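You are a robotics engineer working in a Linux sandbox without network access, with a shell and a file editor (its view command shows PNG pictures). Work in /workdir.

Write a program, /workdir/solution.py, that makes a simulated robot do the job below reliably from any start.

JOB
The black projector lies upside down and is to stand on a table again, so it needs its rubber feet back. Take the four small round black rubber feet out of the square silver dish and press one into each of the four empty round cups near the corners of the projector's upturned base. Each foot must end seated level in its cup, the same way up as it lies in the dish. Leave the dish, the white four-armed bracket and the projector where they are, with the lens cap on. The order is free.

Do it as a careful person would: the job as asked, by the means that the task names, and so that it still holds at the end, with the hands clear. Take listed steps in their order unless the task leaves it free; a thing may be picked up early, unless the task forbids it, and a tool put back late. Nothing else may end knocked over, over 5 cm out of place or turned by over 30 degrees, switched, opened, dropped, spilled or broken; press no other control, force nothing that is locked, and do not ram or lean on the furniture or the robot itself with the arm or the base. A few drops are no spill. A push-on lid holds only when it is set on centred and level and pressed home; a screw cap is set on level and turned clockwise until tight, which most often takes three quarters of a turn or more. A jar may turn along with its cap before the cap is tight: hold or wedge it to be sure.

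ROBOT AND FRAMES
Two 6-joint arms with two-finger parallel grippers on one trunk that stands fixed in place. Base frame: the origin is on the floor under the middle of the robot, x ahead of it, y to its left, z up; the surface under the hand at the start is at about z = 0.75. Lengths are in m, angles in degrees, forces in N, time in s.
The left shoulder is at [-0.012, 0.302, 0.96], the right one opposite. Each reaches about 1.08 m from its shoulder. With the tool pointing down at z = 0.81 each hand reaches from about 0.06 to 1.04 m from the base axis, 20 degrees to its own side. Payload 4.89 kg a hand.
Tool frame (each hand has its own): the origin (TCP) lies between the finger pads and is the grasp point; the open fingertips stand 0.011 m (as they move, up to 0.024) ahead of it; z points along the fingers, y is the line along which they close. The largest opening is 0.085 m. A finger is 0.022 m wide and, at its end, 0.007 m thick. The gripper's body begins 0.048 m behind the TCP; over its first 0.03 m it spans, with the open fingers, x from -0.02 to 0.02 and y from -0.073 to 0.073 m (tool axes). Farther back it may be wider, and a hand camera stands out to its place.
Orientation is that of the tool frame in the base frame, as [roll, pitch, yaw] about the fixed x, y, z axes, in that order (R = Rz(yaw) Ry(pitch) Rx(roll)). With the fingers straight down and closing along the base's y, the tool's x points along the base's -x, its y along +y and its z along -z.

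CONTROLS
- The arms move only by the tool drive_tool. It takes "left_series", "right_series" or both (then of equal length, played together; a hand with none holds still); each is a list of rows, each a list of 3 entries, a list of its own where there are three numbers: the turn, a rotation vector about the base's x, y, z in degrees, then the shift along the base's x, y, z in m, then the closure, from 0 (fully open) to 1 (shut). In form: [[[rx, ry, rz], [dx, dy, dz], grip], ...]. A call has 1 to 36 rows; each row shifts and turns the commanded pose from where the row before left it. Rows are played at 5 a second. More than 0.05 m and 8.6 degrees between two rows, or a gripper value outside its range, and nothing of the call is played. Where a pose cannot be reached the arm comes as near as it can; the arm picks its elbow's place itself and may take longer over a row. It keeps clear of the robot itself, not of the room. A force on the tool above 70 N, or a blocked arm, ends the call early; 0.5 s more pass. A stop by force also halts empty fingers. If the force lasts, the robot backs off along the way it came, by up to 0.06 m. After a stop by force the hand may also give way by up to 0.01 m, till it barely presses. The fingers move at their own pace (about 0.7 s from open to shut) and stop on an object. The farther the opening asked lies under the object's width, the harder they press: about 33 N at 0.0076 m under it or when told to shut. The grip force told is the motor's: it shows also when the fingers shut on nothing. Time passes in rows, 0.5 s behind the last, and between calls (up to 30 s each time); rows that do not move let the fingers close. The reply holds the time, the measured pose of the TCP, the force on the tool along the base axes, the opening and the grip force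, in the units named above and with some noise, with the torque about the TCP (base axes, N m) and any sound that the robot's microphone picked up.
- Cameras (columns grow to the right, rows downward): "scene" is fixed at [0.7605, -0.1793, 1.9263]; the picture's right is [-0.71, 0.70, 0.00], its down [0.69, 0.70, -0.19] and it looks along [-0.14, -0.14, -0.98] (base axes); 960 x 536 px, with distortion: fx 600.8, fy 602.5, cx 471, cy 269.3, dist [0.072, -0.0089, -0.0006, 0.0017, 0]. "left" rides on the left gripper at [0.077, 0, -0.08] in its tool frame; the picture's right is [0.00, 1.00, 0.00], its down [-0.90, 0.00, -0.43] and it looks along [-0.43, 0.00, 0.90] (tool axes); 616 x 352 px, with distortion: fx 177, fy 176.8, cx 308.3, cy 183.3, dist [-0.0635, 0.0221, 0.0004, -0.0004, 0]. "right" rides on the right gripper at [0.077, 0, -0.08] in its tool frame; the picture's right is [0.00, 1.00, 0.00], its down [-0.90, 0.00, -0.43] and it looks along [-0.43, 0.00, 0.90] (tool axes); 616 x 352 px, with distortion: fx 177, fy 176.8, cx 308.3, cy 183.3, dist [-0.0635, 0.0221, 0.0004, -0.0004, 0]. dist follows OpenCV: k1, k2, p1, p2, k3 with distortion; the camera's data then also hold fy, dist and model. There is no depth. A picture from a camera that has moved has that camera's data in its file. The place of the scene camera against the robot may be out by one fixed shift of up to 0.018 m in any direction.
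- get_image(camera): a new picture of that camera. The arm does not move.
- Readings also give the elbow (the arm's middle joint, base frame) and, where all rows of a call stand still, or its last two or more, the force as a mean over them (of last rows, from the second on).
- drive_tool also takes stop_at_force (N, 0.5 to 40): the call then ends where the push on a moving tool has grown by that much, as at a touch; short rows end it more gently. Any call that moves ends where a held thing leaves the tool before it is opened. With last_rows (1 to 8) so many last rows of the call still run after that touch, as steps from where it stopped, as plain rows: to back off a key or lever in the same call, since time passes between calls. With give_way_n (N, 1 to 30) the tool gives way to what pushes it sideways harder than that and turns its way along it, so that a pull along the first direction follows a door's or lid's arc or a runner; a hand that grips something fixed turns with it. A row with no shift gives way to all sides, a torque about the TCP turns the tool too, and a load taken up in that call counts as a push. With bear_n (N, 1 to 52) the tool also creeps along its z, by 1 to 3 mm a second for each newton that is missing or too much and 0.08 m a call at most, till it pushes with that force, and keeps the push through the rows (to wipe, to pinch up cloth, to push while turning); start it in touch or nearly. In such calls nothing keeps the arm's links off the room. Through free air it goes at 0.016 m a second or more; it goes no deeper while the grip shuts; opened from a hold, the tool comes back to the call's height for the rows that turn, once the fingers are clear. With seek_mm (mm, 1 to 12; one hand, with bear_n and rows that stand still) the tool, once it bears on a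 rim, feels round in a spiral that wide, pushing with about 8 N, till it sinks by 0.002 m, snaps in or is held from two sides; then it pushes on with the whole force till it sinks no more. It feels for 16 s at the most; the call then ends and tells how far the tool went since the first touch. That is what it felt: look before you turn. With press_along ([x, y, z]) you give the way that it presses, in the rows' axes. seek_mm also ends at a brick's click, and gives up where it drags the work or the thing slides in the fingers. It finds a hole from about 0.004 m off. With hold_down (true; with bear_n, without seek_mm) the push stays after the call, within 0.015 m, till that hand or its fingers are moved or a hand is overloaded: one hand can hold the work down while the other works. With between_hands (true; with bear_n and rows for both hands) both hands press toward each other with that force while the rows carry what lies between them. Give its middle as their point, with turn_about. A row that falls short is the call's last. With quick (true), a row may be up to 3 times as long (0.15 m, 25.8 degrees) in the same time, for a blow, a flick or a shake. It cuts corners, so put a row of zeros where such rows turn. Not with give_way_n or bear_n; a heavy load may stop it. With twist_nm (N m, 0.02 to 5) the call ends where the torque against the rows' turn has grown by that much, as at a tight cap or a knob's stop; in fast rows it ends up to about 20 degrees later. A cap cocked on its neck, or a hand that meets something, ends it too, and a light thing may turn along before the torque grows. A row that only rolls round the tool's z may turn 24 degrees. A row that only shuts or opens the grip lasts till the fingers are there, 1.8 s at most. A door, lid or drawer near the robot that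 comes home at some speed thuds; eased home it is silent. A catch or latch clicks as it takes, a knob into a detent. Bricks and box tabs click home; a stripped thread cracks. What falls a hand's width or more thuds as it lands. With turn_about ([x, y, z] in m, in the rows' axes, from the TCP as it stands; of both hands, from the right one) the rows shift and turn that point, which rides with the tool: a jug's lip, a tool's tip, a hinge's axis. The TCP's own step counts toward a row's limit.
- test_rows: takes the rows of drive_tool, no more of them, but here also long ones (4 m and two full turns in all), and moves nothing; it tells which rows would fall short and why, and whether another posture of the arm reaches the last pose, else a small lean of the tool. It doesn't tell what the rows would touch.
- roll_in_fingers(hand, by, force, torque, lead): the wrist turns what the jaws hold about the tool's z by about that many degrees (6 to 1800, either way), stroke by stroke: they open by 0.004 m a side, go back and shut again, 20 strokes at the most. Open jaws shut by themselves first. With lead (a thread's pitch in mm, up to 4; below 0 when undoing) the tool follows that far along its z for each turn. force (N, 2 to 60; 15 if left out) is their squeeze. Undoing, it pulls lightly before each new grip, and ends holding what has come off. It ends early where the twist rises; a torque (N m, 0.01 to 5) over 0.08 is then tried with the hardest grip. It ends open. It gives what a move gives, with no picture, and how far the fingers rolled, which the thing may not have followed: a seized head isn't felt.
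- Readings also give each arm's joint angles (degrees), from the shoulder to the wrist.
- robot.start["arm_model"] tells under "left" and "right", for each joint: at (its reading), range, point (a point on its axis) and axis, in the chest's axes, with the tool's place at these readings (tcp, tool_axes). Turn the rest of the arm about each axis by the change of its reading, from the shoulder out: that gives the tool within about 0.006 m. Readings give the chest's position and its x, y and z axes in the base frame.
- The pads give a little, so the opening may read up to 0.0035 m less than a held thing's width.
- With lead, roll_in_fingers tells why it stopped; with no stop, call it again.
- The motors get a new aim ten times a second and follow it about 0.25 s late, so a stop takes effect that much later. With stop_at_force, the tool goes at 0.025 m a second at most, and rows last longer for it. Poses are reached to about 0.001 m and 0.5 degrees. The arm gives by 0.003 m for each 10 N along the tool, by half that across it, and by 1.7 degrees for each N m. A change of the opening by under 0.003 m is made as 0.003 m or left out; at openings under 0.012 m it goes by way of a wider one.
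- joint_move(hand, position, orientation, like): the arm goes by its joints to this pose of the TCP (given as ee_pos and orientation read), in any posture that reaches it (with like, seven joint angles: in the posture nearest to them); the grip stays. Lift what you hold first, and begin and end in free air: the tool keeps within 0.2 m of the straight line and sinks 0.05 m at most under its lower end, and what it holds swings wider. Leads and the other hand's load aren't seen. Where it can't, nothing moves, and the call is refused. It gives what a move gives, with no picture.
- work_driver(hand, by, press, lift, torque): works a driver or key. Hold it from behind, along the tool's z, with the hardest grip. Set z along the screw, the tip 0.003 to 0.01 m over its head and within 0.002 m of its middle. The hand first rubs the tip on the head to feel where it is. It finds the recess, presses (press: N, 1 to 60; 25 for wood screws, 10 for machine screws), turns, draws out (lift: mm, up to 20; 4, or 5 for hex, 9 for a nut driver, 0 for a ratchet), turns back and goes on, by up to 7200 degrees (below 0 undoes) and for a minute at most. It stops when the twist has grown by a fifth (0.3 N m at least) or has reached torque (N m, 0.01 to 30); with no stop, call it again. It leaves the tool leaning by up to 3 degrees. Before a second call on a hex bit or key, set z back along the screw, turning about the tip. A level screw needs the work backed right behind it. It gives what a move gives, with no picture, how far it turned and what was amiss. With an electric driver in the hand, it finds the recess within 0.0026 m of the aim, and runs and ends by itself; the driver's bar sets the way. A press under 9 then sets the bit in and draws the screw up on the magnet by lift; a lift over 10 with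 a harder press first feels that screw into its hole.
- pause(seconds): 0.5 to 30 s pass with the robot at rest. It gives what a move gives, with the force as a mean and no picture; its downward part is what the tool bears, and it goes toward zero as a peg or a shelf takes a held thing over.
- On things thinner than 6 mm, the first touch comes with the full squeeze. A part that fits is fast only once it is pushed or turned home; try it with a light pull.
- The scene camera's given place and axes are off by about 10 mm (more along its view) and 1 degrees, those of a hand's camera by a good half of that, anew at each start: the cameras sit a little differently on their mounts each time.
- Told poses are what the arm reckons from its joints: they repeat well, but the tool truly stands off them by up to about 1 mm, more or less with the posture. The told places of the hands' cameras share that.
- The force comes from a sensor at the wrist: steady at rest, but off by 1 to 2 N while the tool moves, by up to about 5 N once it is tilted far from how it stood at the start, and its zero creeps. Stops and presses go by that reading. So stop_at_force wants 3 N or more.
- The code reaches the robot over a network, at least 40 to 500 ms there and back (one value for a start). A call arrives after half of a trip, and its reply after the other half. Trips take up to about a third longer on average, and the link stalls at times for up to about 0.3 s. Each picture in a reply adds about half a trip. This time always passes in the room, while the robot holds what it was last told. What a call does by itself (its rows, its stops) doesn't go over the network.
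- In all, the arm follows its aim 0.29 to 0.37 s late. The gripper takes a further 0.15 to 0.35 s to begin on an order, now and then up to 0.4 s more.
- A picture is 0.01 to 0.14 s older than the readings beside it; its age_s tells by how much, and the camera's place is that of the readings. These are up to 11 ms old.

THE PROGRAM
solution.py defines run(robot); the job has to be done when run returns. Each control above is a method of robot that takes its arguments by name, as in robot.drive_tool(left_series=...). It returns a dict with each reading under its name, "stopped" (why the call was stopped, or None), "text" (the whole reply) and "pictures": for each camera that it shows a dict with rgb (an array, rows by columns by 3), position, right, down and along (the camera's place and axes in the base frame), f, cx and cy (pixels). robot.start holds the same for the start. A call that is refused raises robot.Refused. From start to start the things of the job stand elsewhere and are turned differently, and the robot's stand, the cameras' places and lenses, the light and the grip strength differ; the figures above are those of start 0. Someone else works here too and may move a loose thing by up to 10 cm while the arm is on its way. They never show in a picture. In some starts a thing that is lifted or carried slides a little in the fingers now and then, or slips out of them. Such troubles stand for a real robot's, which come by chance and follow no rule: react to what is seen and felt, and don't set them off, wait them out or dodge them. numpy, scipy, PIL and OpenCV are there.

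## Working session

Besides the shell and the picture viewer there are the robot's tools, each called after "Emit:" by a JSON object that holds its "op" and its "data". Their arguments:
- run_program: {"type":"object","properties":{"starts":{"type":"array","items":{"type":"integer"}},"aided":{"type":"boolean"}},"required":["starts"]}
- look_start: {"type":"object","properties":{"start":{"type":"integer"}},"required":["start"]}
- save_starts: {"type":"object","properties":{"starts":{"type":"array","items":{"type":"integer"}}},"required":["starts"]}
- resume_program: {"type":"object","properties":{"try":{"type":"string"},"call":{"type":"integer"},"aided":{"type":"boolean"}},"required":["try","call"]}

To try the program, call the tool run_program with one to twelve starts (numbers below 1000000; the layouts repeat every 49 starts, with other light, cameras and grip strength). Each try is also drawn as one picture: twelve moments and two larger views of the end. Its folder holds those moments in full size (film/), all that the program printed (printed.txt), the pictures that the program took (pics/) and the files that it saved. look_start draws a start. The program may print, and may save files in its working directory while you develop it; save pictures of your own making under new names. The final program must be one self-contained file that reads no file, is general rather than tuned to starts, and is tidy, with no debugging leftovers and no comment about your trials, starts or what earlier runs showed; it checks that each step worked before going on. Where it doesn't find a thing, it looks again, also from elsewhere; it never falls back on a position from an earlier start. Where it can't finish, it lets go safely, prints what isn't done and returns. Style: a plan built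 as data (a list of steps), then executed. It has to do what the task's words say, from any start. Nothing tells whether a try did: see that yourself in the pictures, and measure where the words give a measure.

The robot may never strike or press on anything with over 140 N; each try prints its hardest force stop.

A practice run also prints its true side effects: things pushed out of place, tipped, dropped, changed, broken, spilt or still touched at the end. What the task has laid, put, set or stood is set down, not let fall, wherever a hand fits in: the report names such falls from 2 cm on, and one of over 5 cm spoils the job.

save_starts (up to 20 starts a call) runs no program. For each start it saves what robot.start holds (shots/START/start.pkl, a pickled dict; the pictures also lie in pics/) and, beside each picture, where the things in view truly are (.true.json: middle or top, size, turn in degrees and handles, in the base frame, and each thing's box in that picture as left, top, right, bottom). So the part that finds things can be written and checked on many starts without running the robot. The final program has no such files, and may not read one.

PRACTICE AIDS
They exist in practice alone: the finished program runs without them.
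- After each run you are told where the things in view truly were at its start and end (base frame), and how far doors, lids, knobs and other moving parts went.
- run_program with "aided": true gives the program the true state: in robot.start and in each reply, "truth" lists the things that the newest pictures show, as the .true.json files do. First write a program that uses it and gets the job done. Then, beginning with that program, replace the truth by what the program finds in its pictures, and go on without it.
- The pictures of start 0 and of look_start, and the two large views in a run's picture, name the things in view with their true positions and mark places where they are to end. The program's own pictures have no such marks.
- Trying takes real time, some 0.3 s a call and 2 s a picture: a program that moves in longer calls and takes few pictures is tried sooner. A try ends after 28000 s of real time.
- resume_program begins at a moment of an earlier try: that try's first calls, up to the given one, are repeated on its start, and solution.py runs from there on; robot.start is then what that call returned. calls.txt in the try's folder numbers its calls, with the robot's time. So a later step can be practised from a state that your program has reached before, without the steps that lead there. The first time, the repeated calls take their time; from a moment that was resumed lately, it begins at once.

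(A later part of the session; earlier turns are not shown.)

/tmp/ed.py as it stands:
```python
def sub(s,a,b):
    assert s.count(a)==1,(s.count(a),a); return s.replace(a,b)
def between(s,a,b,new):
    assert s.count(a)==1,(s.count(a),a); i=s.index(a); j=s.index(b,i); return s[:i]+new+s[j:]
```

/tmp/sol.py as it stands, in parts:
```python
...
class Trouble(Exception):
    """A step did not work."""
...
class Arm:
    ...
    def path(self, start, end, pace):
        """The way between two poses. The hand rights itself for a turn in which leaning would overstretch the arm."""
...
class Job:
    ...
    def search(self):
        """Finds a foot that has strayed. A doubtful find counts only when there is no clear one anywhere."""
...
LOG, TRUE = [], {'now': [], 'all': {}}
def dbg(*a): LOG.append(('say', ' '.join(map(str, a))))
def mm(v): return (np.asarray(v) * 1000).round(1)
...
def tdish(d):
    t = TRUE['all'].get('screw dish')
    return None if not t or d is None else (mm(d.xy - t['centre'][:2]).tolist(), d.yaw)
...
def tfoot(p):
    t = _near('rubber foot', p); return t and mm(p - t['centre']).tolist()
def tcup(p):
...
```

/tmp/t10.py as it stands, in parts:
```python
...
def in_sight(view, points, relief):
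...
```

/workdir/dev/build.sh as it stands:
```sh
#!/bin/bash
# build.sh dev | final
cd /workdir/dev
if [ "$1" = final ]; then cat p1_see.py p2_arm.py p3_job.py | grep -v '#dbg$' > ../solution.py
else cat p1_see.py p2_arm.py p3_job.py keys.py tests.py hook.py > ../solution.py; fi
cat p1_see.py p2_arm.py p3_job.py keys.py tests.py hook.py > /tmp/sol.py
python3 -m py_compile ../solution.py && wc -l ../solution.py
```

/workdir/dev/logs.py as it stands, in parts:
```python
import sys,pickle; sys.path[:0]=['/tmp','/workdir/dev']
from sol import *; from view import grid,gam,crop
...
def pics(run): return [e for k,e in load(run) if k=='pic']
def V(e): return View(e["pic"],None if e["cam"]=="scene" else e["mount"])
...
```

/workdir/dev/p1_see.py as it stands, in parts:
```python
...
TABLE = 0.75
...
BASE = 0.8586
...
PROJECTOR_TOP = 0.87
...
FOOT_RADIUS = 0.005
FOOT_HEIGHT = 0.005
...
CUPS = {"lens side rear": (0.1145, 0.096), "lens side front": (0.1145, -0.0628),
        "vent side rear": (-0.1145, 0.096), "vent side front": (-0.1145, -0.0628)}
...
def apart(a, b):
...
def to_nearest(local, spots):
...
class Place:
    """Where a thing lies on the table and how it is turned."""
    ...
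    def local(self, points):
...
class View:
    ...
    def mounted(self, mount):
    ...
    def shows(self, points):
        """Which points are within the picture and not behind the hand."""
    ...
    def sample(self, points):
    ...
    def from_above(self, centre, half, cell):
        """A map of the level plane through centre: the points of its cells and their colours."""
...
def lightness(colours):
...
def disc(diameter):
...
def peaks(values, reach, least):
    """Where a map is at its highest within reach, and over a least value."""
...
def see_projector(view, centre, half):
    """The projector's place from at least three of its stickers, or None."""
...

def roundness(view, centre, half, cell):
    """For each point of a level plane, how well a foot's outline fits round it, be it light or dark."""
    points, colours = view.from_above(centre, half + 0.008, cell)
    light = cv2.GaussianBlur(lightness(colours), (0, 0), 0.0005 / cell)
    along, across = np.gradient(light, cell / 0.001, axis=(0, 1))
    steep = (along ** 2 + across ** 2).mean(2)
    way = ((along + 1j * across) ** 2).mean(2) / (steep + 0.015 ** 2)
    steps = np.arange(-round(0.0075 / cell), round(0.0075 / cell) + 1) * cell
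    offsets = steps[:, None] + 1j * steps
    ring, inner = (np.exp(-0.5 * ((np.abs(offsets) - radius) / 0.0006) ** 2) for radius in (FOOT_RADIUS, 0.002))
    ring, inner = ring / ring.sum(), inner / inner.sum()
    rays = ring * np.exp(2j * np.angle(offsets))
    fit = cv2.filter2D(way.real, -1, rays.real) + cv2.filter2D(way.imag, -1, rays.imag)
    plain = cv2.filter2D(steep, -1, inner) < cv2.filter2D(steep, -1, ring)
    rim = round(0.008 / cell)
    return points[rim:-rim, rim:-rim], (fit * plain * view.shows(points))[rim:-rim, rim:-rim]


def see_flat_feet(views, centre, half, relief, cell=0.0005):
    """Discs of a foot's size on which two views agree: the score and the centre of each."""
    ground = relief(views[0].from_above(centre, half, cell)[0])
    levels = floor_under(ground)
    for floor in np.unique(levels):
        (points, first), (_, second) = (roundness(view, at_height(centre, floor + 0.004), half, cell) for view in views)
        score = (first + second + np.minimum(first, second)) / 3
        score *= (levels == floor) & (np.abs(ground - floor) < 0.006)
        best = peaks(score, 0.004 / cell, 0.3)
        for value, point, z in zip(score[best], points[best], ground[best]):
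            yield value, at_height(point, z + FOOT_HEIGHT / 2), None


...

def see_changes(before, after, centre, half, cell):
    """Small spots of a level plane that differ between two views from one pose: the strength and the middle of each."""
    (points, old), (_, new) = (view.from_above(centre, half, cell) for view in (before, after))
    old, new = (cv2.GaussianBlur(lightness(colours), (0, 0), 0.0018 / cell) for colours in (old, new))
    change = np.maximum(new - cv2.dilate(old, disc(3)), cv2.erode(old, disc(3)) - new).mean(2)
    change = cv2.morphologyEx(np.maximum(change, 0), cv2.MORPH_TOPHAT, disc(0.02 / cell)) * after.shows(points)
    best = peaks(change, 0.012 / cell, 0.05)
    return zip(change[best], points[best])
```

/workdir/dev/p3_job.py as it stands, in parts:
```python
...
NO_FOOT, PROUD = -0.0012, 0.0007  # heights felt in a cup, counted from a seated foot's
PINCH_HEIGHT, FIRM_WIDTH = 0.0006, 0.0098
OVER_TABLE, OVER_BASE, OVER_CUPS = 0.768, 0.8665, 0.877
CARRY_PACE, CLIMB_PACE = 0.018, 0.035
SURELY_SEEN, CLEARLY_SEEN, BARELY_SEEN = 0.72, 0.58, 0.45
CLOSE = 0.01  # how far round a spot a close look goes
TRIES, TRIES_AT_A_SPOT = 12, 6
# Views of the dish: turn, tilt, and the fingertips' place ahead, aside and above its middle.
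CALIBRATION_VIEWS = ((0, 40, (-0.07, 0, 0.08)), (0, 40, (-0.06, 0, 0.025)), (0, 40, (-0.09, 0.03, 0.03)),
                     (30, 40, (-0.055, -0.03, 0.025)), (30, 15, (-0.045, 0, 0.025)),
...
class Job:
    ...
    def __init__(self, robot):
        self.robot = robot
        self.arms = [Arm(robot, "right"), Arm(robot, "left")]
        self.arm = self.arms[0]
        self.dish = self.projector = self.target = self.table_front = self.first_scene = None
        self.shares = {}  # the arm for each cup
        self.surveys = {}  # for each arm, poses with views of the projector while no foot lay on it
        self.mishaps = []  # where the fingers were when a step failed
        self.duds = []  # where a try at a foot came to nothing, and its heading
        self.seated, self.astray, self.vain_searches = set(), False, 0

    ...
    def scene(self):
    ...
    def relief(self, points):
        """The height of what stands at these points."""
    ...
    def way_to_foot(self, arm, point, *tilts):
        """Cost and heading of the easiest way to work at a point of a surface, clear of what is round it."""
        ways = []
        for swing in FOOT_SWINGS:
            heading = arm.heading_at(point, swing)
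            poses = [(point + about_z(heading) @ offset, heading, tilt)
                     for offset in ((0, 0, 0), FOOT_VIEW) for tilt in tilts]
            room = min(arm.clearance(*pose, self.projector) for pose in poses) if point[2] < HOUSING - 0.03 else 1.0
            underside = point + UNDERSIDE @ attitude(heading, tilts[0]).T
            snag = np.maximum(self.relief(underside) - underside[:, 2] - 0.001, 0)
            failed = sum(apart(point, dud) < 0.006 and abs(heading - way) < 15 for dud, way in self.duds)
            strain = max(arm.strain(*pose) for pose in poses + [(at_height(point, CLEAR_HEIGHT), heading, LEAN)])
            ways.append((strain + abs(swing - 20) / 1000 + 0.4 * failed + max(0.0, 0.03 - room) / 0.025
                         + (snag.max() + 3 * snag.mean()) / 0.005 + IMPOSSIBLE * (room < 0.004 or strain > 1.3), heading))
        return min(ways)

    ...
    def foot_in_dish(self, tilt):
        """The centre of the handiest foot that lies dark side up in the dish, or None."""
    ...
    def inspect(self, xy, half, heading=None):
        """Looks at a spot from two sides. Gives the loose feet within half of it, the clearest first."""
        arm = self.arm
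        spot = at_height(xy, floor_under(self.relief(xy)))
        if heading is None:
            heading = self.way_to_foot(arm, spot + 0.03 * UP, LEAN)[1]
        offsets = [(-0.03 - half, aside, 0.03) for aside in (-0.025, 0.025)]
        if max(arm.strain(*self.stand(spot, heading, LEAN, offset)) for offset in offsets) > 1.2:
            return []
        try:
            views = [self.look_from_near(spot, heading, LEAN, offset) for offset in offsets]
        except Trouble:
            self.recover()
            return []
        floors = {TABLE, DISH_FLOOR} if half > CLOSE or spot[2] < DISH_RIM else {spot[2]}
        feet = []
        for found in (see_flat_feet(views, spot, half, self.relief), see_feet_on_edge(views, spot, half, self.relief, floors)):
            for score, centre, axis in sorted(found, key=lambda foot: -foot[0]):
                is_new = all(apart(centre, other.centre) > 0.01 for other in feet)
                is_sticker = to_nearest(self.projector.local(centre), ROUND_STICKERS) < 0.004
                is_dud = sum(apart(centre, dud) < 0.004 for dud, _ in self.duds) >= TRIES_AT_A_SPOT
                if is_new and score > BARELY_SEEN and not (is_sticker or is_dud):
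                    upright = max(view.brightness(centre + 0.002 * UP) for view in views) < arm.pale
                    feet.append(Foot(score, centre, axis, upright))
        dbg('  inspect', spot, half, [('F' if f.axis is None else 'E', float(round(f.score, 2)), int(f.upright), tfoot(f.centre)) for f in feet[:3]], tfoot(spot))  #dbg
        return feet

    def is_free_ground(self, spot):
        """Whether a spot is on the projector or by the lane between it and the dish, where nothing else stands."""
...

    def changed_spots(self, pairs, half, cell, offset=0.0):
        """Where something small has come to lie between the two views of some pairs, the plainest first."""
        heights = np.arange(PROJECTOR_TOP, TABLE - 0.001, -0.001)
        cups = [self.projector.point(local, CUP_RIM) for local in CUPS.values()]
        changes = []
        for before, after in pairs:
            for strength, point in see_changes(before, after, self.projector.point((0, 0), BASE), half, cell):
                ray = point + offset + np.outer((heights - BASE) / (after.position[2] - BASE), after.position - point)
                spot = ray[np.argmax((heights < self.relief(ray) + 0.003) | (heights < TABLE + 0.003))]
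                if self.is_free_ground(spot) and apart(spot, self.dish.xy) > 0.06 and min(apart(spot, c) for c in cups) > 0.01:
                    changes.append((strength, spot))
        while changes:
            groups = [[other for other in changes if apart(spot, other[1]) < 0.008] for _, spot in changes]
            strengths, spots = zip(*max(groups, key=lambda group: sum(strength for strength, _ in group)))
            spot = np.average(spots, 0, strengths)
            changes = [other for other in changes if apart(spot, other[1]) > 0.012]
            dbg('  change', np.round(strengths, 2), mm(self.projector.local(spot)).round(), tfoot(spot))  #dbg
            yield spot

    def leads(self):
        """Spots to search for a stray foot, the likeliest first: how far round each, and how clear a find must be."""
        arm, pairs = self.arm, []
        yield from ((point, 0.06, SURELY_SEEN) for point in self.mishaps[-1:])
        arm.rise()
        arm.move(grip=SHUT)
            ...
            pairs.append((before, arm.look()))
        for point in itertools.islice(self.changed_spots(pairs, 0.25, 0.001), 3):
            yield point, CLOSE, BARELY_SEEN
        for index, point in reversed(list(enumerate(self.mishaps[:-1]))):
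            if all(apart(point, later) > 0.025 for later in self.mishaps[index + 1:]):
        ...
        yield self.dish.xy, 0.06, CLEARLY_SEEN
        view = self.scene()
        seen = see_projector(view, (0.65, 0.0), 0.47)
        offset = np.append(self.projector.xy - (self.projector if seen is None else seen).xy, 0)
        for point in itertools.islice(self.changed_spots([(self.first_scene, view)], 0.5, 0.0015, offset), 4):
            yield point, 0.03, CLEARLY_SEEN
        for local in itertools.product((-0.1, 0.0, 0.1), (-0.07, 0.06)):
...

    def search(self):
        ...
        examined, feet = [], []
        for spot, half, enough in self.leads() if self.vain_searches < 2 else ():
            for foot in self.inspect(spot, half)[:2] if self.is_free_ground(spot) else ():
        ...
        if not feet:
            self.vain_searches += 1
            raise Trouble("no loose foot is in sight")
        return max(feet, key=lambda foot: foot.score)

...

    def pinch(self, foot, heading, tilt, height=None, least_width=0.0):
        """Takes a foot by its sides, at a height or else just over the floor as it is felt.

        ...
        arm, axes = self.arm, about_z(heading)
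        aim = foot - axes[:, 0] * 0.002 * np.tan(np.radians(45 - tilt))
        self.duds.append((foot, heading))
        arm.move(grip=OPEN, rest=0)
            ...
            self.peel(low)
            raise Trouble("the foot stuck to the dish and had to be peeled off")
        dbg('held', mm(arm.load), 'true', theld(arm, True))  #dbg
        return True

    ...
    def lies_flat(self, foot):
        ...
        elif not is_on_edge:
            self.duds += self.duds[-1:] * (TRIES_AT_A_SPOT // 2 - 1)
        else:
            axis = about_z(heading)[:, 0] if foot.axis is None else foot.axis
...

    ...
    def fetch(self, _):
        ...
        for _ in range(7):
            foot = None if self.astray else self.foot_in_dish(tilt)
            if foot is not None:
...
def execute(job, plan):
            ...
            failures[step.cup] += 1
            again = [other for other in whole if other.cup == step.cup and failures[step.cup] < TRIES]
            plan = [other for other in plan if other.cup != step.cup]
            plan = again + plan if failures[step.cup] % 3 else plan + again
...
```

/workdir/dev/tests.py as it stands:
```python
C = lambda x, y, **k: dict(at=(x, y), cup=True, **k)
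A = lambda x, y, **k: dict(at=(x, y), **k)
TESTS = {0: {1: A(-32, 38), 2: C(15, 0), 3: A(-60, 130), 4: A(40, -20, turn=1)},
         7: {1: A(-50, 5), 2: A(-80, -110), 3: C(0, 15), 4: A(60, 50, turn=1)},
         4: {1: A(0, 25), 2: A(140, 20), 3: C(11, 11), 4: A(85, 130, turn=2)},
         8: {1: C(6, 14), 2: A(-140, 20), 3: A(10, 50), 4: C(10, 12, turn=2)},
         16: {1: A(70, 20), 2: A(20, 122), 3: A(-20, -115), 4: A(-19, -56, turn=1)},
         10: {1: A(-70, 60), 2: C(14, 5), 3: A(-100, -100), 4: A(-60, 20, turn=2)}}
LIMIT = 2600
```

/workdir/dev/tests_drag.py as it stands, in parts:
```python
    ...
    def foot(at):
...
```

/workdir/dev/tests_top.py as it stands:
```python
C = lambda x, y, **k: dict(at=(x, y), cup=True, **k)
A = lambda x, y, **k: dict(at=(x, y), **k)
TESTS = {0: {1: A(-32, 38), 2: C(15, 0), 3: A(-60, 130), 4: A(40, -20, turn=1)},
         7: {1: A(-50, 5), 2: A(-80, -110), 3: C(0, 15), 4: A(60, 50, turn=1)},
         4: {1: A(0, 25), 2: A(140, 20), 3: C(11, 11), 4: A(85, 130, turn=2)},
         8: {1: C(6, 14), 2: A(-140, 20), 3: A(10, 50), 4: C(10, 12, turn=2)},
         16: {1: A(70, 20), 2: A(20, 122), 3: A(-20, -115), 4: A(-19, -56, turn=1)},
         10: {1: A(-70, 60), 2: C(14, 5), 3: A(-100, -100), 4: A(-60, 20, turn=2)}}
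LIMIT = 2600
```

```bash
cd /workdir; for s in 0 7; do grep -n -B7 -A2 "peeled" runs/035_start$s/dbg.txt | cut -c1-170; echo; done | head -50; grep -n -B8 -A6 "^STOP" runs/035_start16/dbg.txt | cut -c1-200
```

```text
187-  inspect [ 0.559  -0.127   0.7538] 0.01 [] [20.0, -61.0, -3.2]
188-  inspect [ 0.53  -0.002  0.75 ] 0.06 [('E', 0.73, 1, [2.0, -1.0, -0.7])] [-9.0, 64.0, -7.0]
189-  way 0.24 230 266 40.0
190-  lies 4.5 40.0 ([-2.4, -1.3, -2.3], 0) [-0.5    0.866  0.   ]
191-  way 0.24 230 266 40.0
192-grip floor -1.9 up 0.0 0.0099 19.7
193-moved 0.56
194:TROUBLE fetch the foot stuck to the dish and had to be peeled off at [ 0.5412 -0.0668  0.7682] [([0.539, -0.472, 0.868], 0), ([0.514, -0.315, 0.868], 0), ([0.542, -0.
195-== measure vent side rear 833.8
196-projector ([1.6, 1.5], -0.0)
--
241-  inspect [ 0.56   -0.128   0.7538] 0.01 [] [18.0, -61.0, -3.2]
242-  inspect [0.534 0.002 0.75 ] 0.06 [] [-8.0, 69.0, -7.0]
243-  way 0.22 210 246 40.0
244-  lies 4.4 40.0 ([-1.8, -0.7, -2.2], 0) None
245-  way 0.22 210 246 40.0
246-grip floor -1.9 up -0.2 0.0104 21.0
247-moved 0.65
248:TROUBLE fetch the foot stuck to the dish and had to be peeled off at [ 0.5425 -0.0668  0.7683] [([0.539, -0.472, 0.868], 0), ([0.514, -0.315, 0.868], 0), ([0.544, -0.
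249-== measure vent side rear 1113.2
250-projector ([1.7, 1.3], 0.0)

148-  way 0.26 210 -224 58.0
149-grip floor -1.6 up 0.2 0.0105 26.7
150-held [-0.8  0.   1.4] true ([-1.2, -0.1, 1.8], 1)
151-  dish score 0.78 ([0.0, -2.0], 0.0)
152-foot 2 [-1.1, -0.5, -0.7] 4.9 0.96
153-grip floor -2.0 up -0.2 0.0105 27.2
154-moved 0.36
155:TROUBLE fetch the foot stuck to the dish and had to be peeled off at [ 0.5315 -0.0534  0.7681] [([0.512, -0.068, 0.756], 0), ([0.532, -0.053, 0.757], 0)]
156-== measure vent side rear 656.7
157-projector ([0.9, -0.3], 0.4)

74-  cup [-0.8, -0.4] vs guess [0.  0.3] 3.5 1.0
75-  cup [-1.0, -0.6] vs guess [-0.2  0.1] 3.4 1.0
76-  cup [-0.9, -0.8] vs guess [-0.  -0.1] 3.3 1.0
77-== regrip vent side rear 227.7
78-  ledge 0.95 [-0.9, -0.2, 1.6] guess [-0.7, 0.6, -2.7] bright 72 133
79-grip floor -1.5 up 0.3 0.0099 22.8
80-held [ 0.4 -0.2  1.2] true ([1.3, -0.7, 2.0], 2)
81-== insert vent side rear 241.0
82:STOP stopped in row 9 (right hand): the force on the tool passed its limit at 70 N (the readings are from after the stop); the commanded pose is now the measured one [0.3 1.2 4.3] 0.0064
83-TROUBLE insert right arm: the foot slipped out of the fingers at [ 0.7332 -0.386   0.8683] [([0.598, -0.068, 0.756], 0), ([0.562, -0.068, 0.756], 0), ([0.738, -0.384, 0.868], 0), ([0.598, -0.032, 0
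84-== measure vent side rear 253.2
85-projector ([0.0, 1.4], 0.4)
86-  cup [1.1, 0.6] vs guess [ 1.3 -0.7] 5.7 0.69
87-  cup [1.1, 0.6] vs guess [ 1.3 -0.7] 5.7 0.69
88-  cup [1.1, -0.8] vs guess [ 1.3 -2.1] 5.6 0.71
```

```bash
cd /workdir; ls runs/035_start16; awk '$0 ~ /24[0-9]\.[0-9]/' runs/035_start16/calls.txt | cut -c1-220 | head -20; head -3 runs/035_start16/calls.txt | cut -c1-200; grep -n -B6 -A3 "^STOP.*force" runs/032_start16/dbg.txt | cut -c1-200; grep -l "passed its limit" runs/0[123]*/dbg.txt
```

```text
calls.txt
dbg.txt
film
film.png
log.pkl
pics
printed.txt
solution.py
161 241.0 s drive_tool
162 241.1 s get_image
163 242.5 s drive_tool
164 243.4 s drive_tool
165 244.5 s drive_tool
166 245.4 s drive_tool
167 246.6 s drive_tool
168 247.5 s drive_tool
169 248.6 s drive_tool
1 2.9 s drive_tool
2 6.7 s drive_tool
3 6.8 s get_image
56-  held ([0.0, -0.0, 2.0], 0) 22.1
57-== regrip vent side rear 162.9
58-  ledge 0.95 [-0.5, -0.5, 1.6] guess [-0.0, 0.5, -3.0] bright 72 138
59-grip floor -1.6 up 0.3 0.0099 21.7
60-held [0.  0.5 1.3] true ([1.2, -0.8, 1.9], 1)
61-== insert vent side rear 183.5
62:STOP stopped in row 8 (right hand): the force on the tool passed its limit at 90 N (the readings are from after the stop); the commanded pose is now the measured one [ 1.2 -0.8  4.5] 0.0026
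63-TROUBLE insert right arm: the foot slipped out of the fingers at [ 0.7344 -0.3857  0.8682] [([0.598, -0.068, 0.756], 0), ([0.562, -0.068, 0.756], 0), ([0.741, -0.383, 0.868], 0), ([0.598, -0.032, 0
64-== measure lens side rear 206.1
65-projector ([0.1, 0.2], 0.2)
runs/018_start9/dbg.txt
runs/023_start13/dbg.txt
runs/032_start16/dbg.txt
runs/035_start16/dbg.txt
```

```bash
cd /workdir; cat > /tmp/t17.py <<'E'
import re,glob,numpy as np
R=[]
for f in sorted(glob.glob('runs/03[125]*/dbg.txt')):
    L=open(f).read().split('\n'); w0=None; step=None
    for i,l in enumerate(L):
        if l.startswith('=='): step=l.split()[1]
        m=re.match(r'grip floor (\S+) up (\S+) (\S+) (\S+)',l)
        if m:
            if step=='fetch': w0=float(m[3])
            if step=='regrip':
                h=next((x for x in L[i+1:i+3] if x.startswith('held')),None)
                t=h and re.search(r'true \(\[(\S+), (\S+), (\S+)\], (\d+)',h)
                nx=[]
                for x in L[i+1:i+25]:
                    if x.startswith('== press') or x.startswith('TROUBLE') or x.startswith('grip'): break
                    nx.append(x)
                out=x[:14]; tries=sum('try' in y for y in nx)
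                if t: R.append((float(m[3])*1e3,w0*1e3,float(t[1]),float(t[3]),int(t[4]),tries,out,f[5:-8]))
                else: R.append((float(m[3])*1e3,w0*1e3,9,9,0,0,'released',f[5:-8]))
R.sort()
for r in R[:26]: print(*[round(x,1) if isinstance(x,float) else x for x in r])
print(len(R),np.percentile([r[0] for r in R],[10,25,50,75]),np.percentile([r[1] for r in R],[5,25,50,75]),np.percentile([r[2] for r in R if r[2]<9],[5,25,50,75,95]),np.percentile([r[3] for r in R if r[2]<9],[5,25,50,75,95]))
E
python3 /tmp/t17.py
```

```text
9.6 10.1 9 9 0 0 released 031_start14
9.6 10.4 0.8 0.1 3 0 TROUBLE insert 031_start26
9.7 10.5 1.6 1.1 1 0 TROUBLE insert 031_start23
9.9 9.9 -0.9 2.0 0 1 == press vent  035_start16
9.9 9.9 -0.5 1.6 0 1 == press lens  035_start16
9.9 9.9 -0.3 1.1 0 1 == press vent  035_start0
9.9 9.9 -0.3 1.3 1 1 == press lens  035_start16
9.9 9.9 -0.3 1.7 1 1 == press lens  032_start0
9.9 9.9 0.2 1.9 1 1 == press lens  032_start16
9.9 9.9 0.6 1.5 0 1 == press lens  035_start4
9.9 9.9 0.8 1.2 1 1 == press vent  032_start4
9.9 9.9 0.9 1.7 1 1 == press vent  031_start15
9.9 9.9 1.0 2.2 2 1 == press lens  031_start15
9.9 9.9 1.1 1.9 0 1 == press lens  035_start0
9.9 9.9 1.2 1.1 1 1 == press lens  032_start4
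9.9 9.9 1.5 1.7 1 1 == press lens  031_start15
9.9 10.2 1.2 1.9 1 0 TROUBLE insert 032_start16
9.9 10.2 1.3 2.0 2 0 TROUBLE insert 035_start16
9.9 10.4 0.9 1.6 1 1 == press lens  035_start0
9.9 10.5 0.0 2.3 1 1 == press vent  032_start7
9.9 10.5 0.3 1.6 1 1 == press vent  031_start15
10.0 10.0 -1.2 1.2 2 1 == press lens  032_start21
10.0 10.0 -1.0 1.2 1 1 == press lens  032_start21
10.0 10.0 -0.9 1.2 1 1 == press lens  031_start27
10.0 10.0 -0.8 1.1 1 1 == press vent  032_start12
10.0 10.0 -0.3 0.7 0 1 == press vent  031_start21
109 [ 9.9 10.  10.1 10.4] [ 9.9 10.  10.3 10.4] [-0.9   -0.3    0.3    0.9    1.465] [0.7 1.  1.4 1.9 2.5]
```

```bash
cd /workdir; cat >> /tmp/t17.py <<'E'
print('----')
for lo,hi in ((-9,-.25),(-.25,.25),(.25,9)):
    S=[r for r in R if lo<r[0]-r[1]<=hi and r[2]<9]
    print(lo,hi,len(S),'ahead',np.percentile([r[2] for r in S],[10,50,90]).round(1),'up',np.percentile([r[3] for r in S],[10,50,90]).round(1),'fail',[(r[0],r[2],r[3],r[7]) for r in S if 'TROUB' in r[6]],'tries',[r[5] for r in S if r[5]>1])
E
python3 /tmp/t17.py | sed -n '/----/,$p'; grep -h "^  try" runs/03[125]*/dbg.txt | awk '{print $6}' | sort -n | uniq -c | tr '\n' ' '
```

```text
----
-9 -0.25 29 ahead [-0.3  0.4  1.4] up [0.7 1.2 2.1] fail [(9.6, 0.8, 0.1, '031_start26'), (9.700000000000001, 1.6, 1.1, '031_start23'), (9.9, 1.2, 1.9, '032_start16'), (9.9, 1.3, 2.0, '035_start16')] tries []
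-0.25 0.25 77 ahead [-0.7  0.2  1.2] up [0.8 1.4 2.2] fail [] tries []
0.25 9 2 ahead [-0.3  0.2  0.8] up [2.  2.2 2.3] fail [] tries []
      1 -0.4       2 -0.3       8 -0.2      19 -0.1      11 -0.0      12 0.0      34 0.1       7 0.2       7 0.3       3 0.4 
```

```bash
cd /workdir/dev; cp p1_see.py p1_v7.py; cp p3_job.py p3_v7.py; cat > /tmp/e.py <<'E'
from ed import *
s=open('/workdir/dev/p1_see.py').read()
s=s[:s.index('def see_changes(')]+'''def in_sight(view, points, relief):
    """Which points just over the ground show in a view, with that ground right behind them."""
    rays = (view.position - points) / (view.position - points)[..., 2:]
    clear = [relief(points + rays * up) < points[..., 2] + up + 0.001 for up in (0.004, 0.008, 0.05, 0.09)]
    return view.shows(points) & np.all(clear, 0) & (relief(points - rays * 0.006) > points[..., 2] - 0.005)


def see_changes(pairs, centre, half, cell, relief):
    """Small spots of the ground that differ within pairs of views from one pose: strength and place, plainest first."""
    points = pairs[0][0].from_above(centre, half, cell)[0]
    points[..., 2] = relief(points) + FOOT_HEIGHT / 2
    total, count = np.zeros((2, *points.shape[:2]))
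    for pair in pairs:
        shown = in_sight(pair[1], points, relief) & (TABLE < points[..., 2]) & (points[..., 2] < PROJECTOR_TOP)
        old, new = (cv2.GaussianBlur(lightness(view.sample(points)).mean(2), (0, 0), 0.0013 / cell) for view in pair)
        if shown.any():
            new = np.interp(new, *(np.percentile(light[shown], range(0, 101, 5)) for light in (new, old)))
        high, low = cv2.dilate(old, disc(3)), cv2.erode(old, disc(3))
        change = cv2.morphologyEx(np.abs(new - np.clip(new, low, high)), cv2.MORPH_TOPHAT, disc(0.02 / cell))
        change /= 0.02 + 0.15 * cv2.dilate(high - low, disc(0.005 / cell))
        total, count = total + shown * cv2.dilate(np.sqrt(change), disc(0.004 / cell)), count + shown
    strength = cv2.GaussianBlur(total / np.sqrt(np.maximum(count, 1)), (0, 0), 0.002 / cell)
    best = peaks(strength, 0.012 / cell, 1.0)
    return sorted(zip(strength[best], points[best]), key=lambda spot: -spot[0])
'''
s=between(s,'def roundness(','def see_flat_feet(','''def roundness(view, centre, half, cell):
    """For each point of a level plane, how like a foot it is: a plain disc with an edge, or a dark blank amid print."""
    def mean(values, weights):
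        return cv2.filter2D(values, -1, weights / np.abs(weights).sum())
    points, colours = view.from_above(centre, half + 0.008, cell)
    light = cv2.GaussianBlur(lightness(colours), (0, 0), 0.0005 / cell)
    along, across = np.gradient(light, cell / 0.001, axis=(0, 1))
    steep = (along ** 2 + across ** 2).mean(2)
    way = ((along + 1j * across) ** 2).mean(2) / (steep + 0.015 ** 2)
    steps = np.arange(-round(0.0075 / cell), round(0.0075 / cell) + 1) * cell
    offsets = steps[:, None] + 1j * steps
    inner, ring, outer = (np.exp(-0.5 * ((np.abs(offsets) - radius) / 0.0006) ** 2) for radius in (0.002, FOOT_RADIUS, 0.0063))
    rays = ring / ring.sum() * np.exp(2j * np.angle(offsets))
    edge = cv2.filter2D(way.real, -1, rays.real) + cv2.filter2D(way.imag, -1, rays.imag)
    edge *= mean(steep, inner) < mean(steep, ring)
    busy = np.min([mean(steep, outer * ((offsets * 1j ** (k / 2)).real > 0)) for k in range(8)], 0)
    blank = np.sqrt(np.abs(busy) / (mean(steep, 1.0 * (np.abs(offsets) < 0.004)) + 0.01 ** 2)) / 5
    blank = np.minimum(blank, 0.65) * (mean(light.mean(2), inner) < mean(light.mean(2), outer)) * (edge < 0.45)
    rim = round(0.008 / cell)
    return points[rim:-rim, rim:-rim], (np.maximum(edge, blank) * view.shows(points))[rim:-rim, rim:-rim]


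''')
open('/workdir/dev/p1_see.py','w').write(s)

s=open('/workdir/dev/p3_job.py').read()
s=between(s,'    def changed_spots(','    def leads(','''    def changed_spots(self, pairs, half, cell, least):
        """The few places where something small has most plainly come to lie between the two views of some pairs."""
        spots = []
        for strength, spot in see_changes(pairs, self.projector.point((0, 0), BASE), half, cell, self.relief):
            is_cup = to_nearest(self.projector.local(spot), CUPS.values()) < 0.011
            if strength > least and self.is_free_ground(spot) and apart(spot, self.dish.xy) > 0.06 and not is_cup:
                spots.append(spot)
                if len(spots) < 5: dbg('  change', round(strength, 1), mm(self.projector.local(spot)).round(), tfoot(spot))  #dbg
        return spots[:4]

''')
s=sub(s,'''        for point in itertools.islice(self.changed_spots(pairs, 0.25, 0.001), 3):
            yield point, CLOSE, BARELY_SEEN
''','''        for point in self.changed_spots(pairs, 0.25, 0.001, 2.8) if pairs else ():
            yield point, CLOSE, BARELY_SEEN
''')
s=between(s,'        view = self.scene()\n        seen = see_projector(view, (0.65','            yield point, 0.03, CLEARLY','''        pair = self.first_scene, self.scene()
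        seen = see_projector(pair[1], (0.65, 0.0), 0.47) or self.projector
        for view in pair:
            view.mounted(np.zeros(6)).position[:2] += self.projector.xy - seen.xy
        for point in self.changed_spots([pair], 0.45, 0.0015, 1.0):
''')
s=sub(s,'''        aim = foot - axes[:, 0] * 0.002 * np.tan(np.radians(45 - tilt))
''','''        aim = foot + axes[:, 0] * np.interp(tilt, *PINCH_AHEAD)
''')
s=sub(s,'PINCH_HEIGHT, FIRM_WIDTH = 0.0006, 0.0098\n','''PINCH_HEIGHT, FIRM_WIDTH = 0.0006, 0.0098
PINCH_AHEAD = ((5, 40, 69), (-0.0017, 0.0003, 0.0009))  # tilts, and how far past a foot's middle the fingertips go
''')
open('/workdir/dev/p3_job.py','w').write(s)
E
PYTHONPATH=/tmp python3 /tmp/e.py; ./build.sh dev; cat > /tmp/t18.py <<'E'
import sys,glob,time; sys.path[:0]=['/workdir/dev']
from logs import *
class J(Job):
    def __init__(s,S):
        s.projector=Place(S['pr']['centre'],S['pr']['yaw']); s.dish=Place(S['dish']['centre'],S['dish']['yaw']); s.table_front=s.dish.xy[0]-.065
def show(j,T,spots):
    print([(mm(j.projector.local(np.array(c))).round().astype(int).tolist(),c[2],t,next((i for i,p in enumerate(spots) if apart(p,c)<.012),'-')) for c,t in T.items()],[e.split()[1] for k,e in LOG]); LOG.clear()
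for run in sys.argv[1:]:
    P=pics(run); tr={t['name']:t for e in P[:6] for t in e['truth'] or []}
    j=J(dict(pr=tr['projector'],dish=tr['screw dish'])); cups=[j.projector.point(c,.868) for c in CUPS.values()]
    ft=lambda es:{tuple(t['centre']):t['tilt'] for e in es for t in e['truth'] or [] if 'rubber foot' in t['name'] and min(apart(t['centre'],c) for c in cups)>.004 and apart(t['centre'],j.dish.xy)>.06}
    S=[e for e in P if e['cam']=='scene']; last=None
    for e in S[1:]:
        T=ft([e])
        if not T or sorted(T)==last: continue
        last=sorted(T); pair=V(S[0]),V(e); t0=time.time()
        seen=see_projector(pair[1],(.65,0),.47) or j.projector
        for v in pair: v.position[:2]+=j.projector.xy-seen.xy
        sp=j.changed_spots([pair],.45,.0015,1.0); print(run,round(time.time()-t0,1),end=' '); show(j,T,sp)
E
python3 /tmp/t18.py 035_start{0,4,8,10} 032_start{0,4,7,8,16} 031_start14 027_start{1,2,3,4,13,14} 2>&1 | cut -c1-220 | head -50
```

```text
1550 ../solution.py
035_start0 0.9 [([107, -53], 0.864, 65, 1)] ['1.9', '1.6', '1.0']
035_start4 0.9 [([140, 19], 0.85, 0, 1), ([1, 24], 0.862, 0, 0)] ['2.7', '2.5', '1.9', '1.8']
035_start8 0.8 [([106, 84], 0.862, 0, 0), ([-136, 17], 0.852, 90, 1)] ['3.7', '2.8', '1.7', '1.7']
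032_start0 0.7 [([-34, 14], 0.862, 0, 2)] ['1.9', '1.8', '1.7', '1.0']
032_start7 0.8 [([-30, -137], 0.755, 55, '-')] ['2.7', '2.0', '2.0', '2.0']
032_start8 0.8 [([108, 84], 0.861, 180, 0)] ['7.0', '1.7', '1.7', '1.7']
032_start16 0.8 [([110, 99], 0.868, 0, '-'), ([-119, 95], 0.868, 0, '-'), ([-21, -55], 0.864, 90, 1)] ['4.4', '4.0', '3.9', '3.6']
031_start14 0.8 [([162, 115], 0.752, 180, '-')] ['2.0', '1.9', '1.8', '1.6']
Traceback (most recent call last):
  File "/tmp/t18.py", line 9, in <module>
    P=pics(run); tr={t['name']:t for e in P[:6] for t in e['truth'] or []}
  File "/workdir/dev/logs.py", line 4, in pics
    def pics(run): return [e for k,e in load(run) if k=='pic']
                                        ~~~~^^^^^
  File "/workdir/dev/logs.py", line 3, in load
    def load(run): return pickle.load(open(f'/workdir/runs/{run}/log.pkl','rb'))
                                      ~~~~^^^^^^^^^^^^^^^^^^^^^^^^^^^^^^^^^^^^^
FileNotFoundError: [Errno 2] No such file or directory: '/workdir/runs/027_start1/log.pkl'
```

```bash
cd /workdir/dev; cat > /tmp/e.py <<'E'
from ed import *
s=open('/workdir/dev/p3_job.py').read()
s=sub(s,'TRIES, TRIES_AT_A_SPOT = 12, 6\n','''TRIES, TRIES_AT_A_SPOT = 12, 6
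PATIENCE, VAIN_SEARCH = 8, 4  # how many false finds end all searching, and as how many a search with no find counts
''')
s=sub(s,'self.seated, self.astray, self.vain_searches = set(), False, 0','self.seated, self.astray, self.patience = set(), False, PATIENCE')
s=sub(s,'underside[:, 2] - 0.001, 0)','underside[:, 2] - 0.0003, 0)')
s=sub(s,'''                if is_new and score > BARELY_SEEN and not (is_sticker or is_dud):
''','''                is_near = half > CLOSE or apart(centre, spot) < CLOSE
                if is_new and is_near and score > BARELY_SEEN and not (is_sticker or is_dud):
''')
s=sub(s,'self.leads() if self.vain_searches < 2 else ():','self.leads() if self.patience > 0 else ():')
s=sub(s,'            self.vain_searches += 1\n','            self.patience -= VAIN_SEARCH\n')
s=sub(s,'''            self.duds += self.duds[-1:] * (TRIES_AT_A_SPOT // 2 - 1)
''','''            self.duds += self.duds[-1:] * (TRIES_AT_A_SPOT // 2 - 1 if foot.score > CLEARLY_SEEN else TRIES_AT_A_SPOT)
            self.patience -= 1
''')
s=sub(s,'foot = None if self.astray else self.foot_in_dish(tilt)','foot = None if self.astray and self.patience > 0 else self.foot_in_dish(tilt)')
s=sub(s,'height=None, least_width=0.0):','height=None, least_width=0.0, peels=2):')
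s=sub(s,'''            raise Trouble("the foot stuck to the dish and had to be peeled off")
''','''            if not peels:
                raise Trouble("the foot sticks to the dish")
            dbg('PEELED')  #dbg
            return self.pinch(foot, heading, tilt, height, least_width, peels - 1)
''')
s=sub(s,'''            again = [other for other in whole if other.cup == step.cup and failures[step.cup] < TRIES]
''','''            has_hope = failures[step.cup] < (TRIES if job.patience > 0 else 3)
            again = [other for other in whole if other.cup == step.cup and has_hope]
''')
open('/workdir/dev/p3_job.py','w').write(s)
E
PYTHONPATH=/tmp python3 /tmp/e.py; cp tests.py tests_top.py; printf 'TESTS = {}\nLIMIT = 2000\n' > tests.py; ./build.sh dev; df -h /workdir | tail -1
```

```text
1550 ../solution.py
/dev/vda        252G   19G   63G  24% /
```

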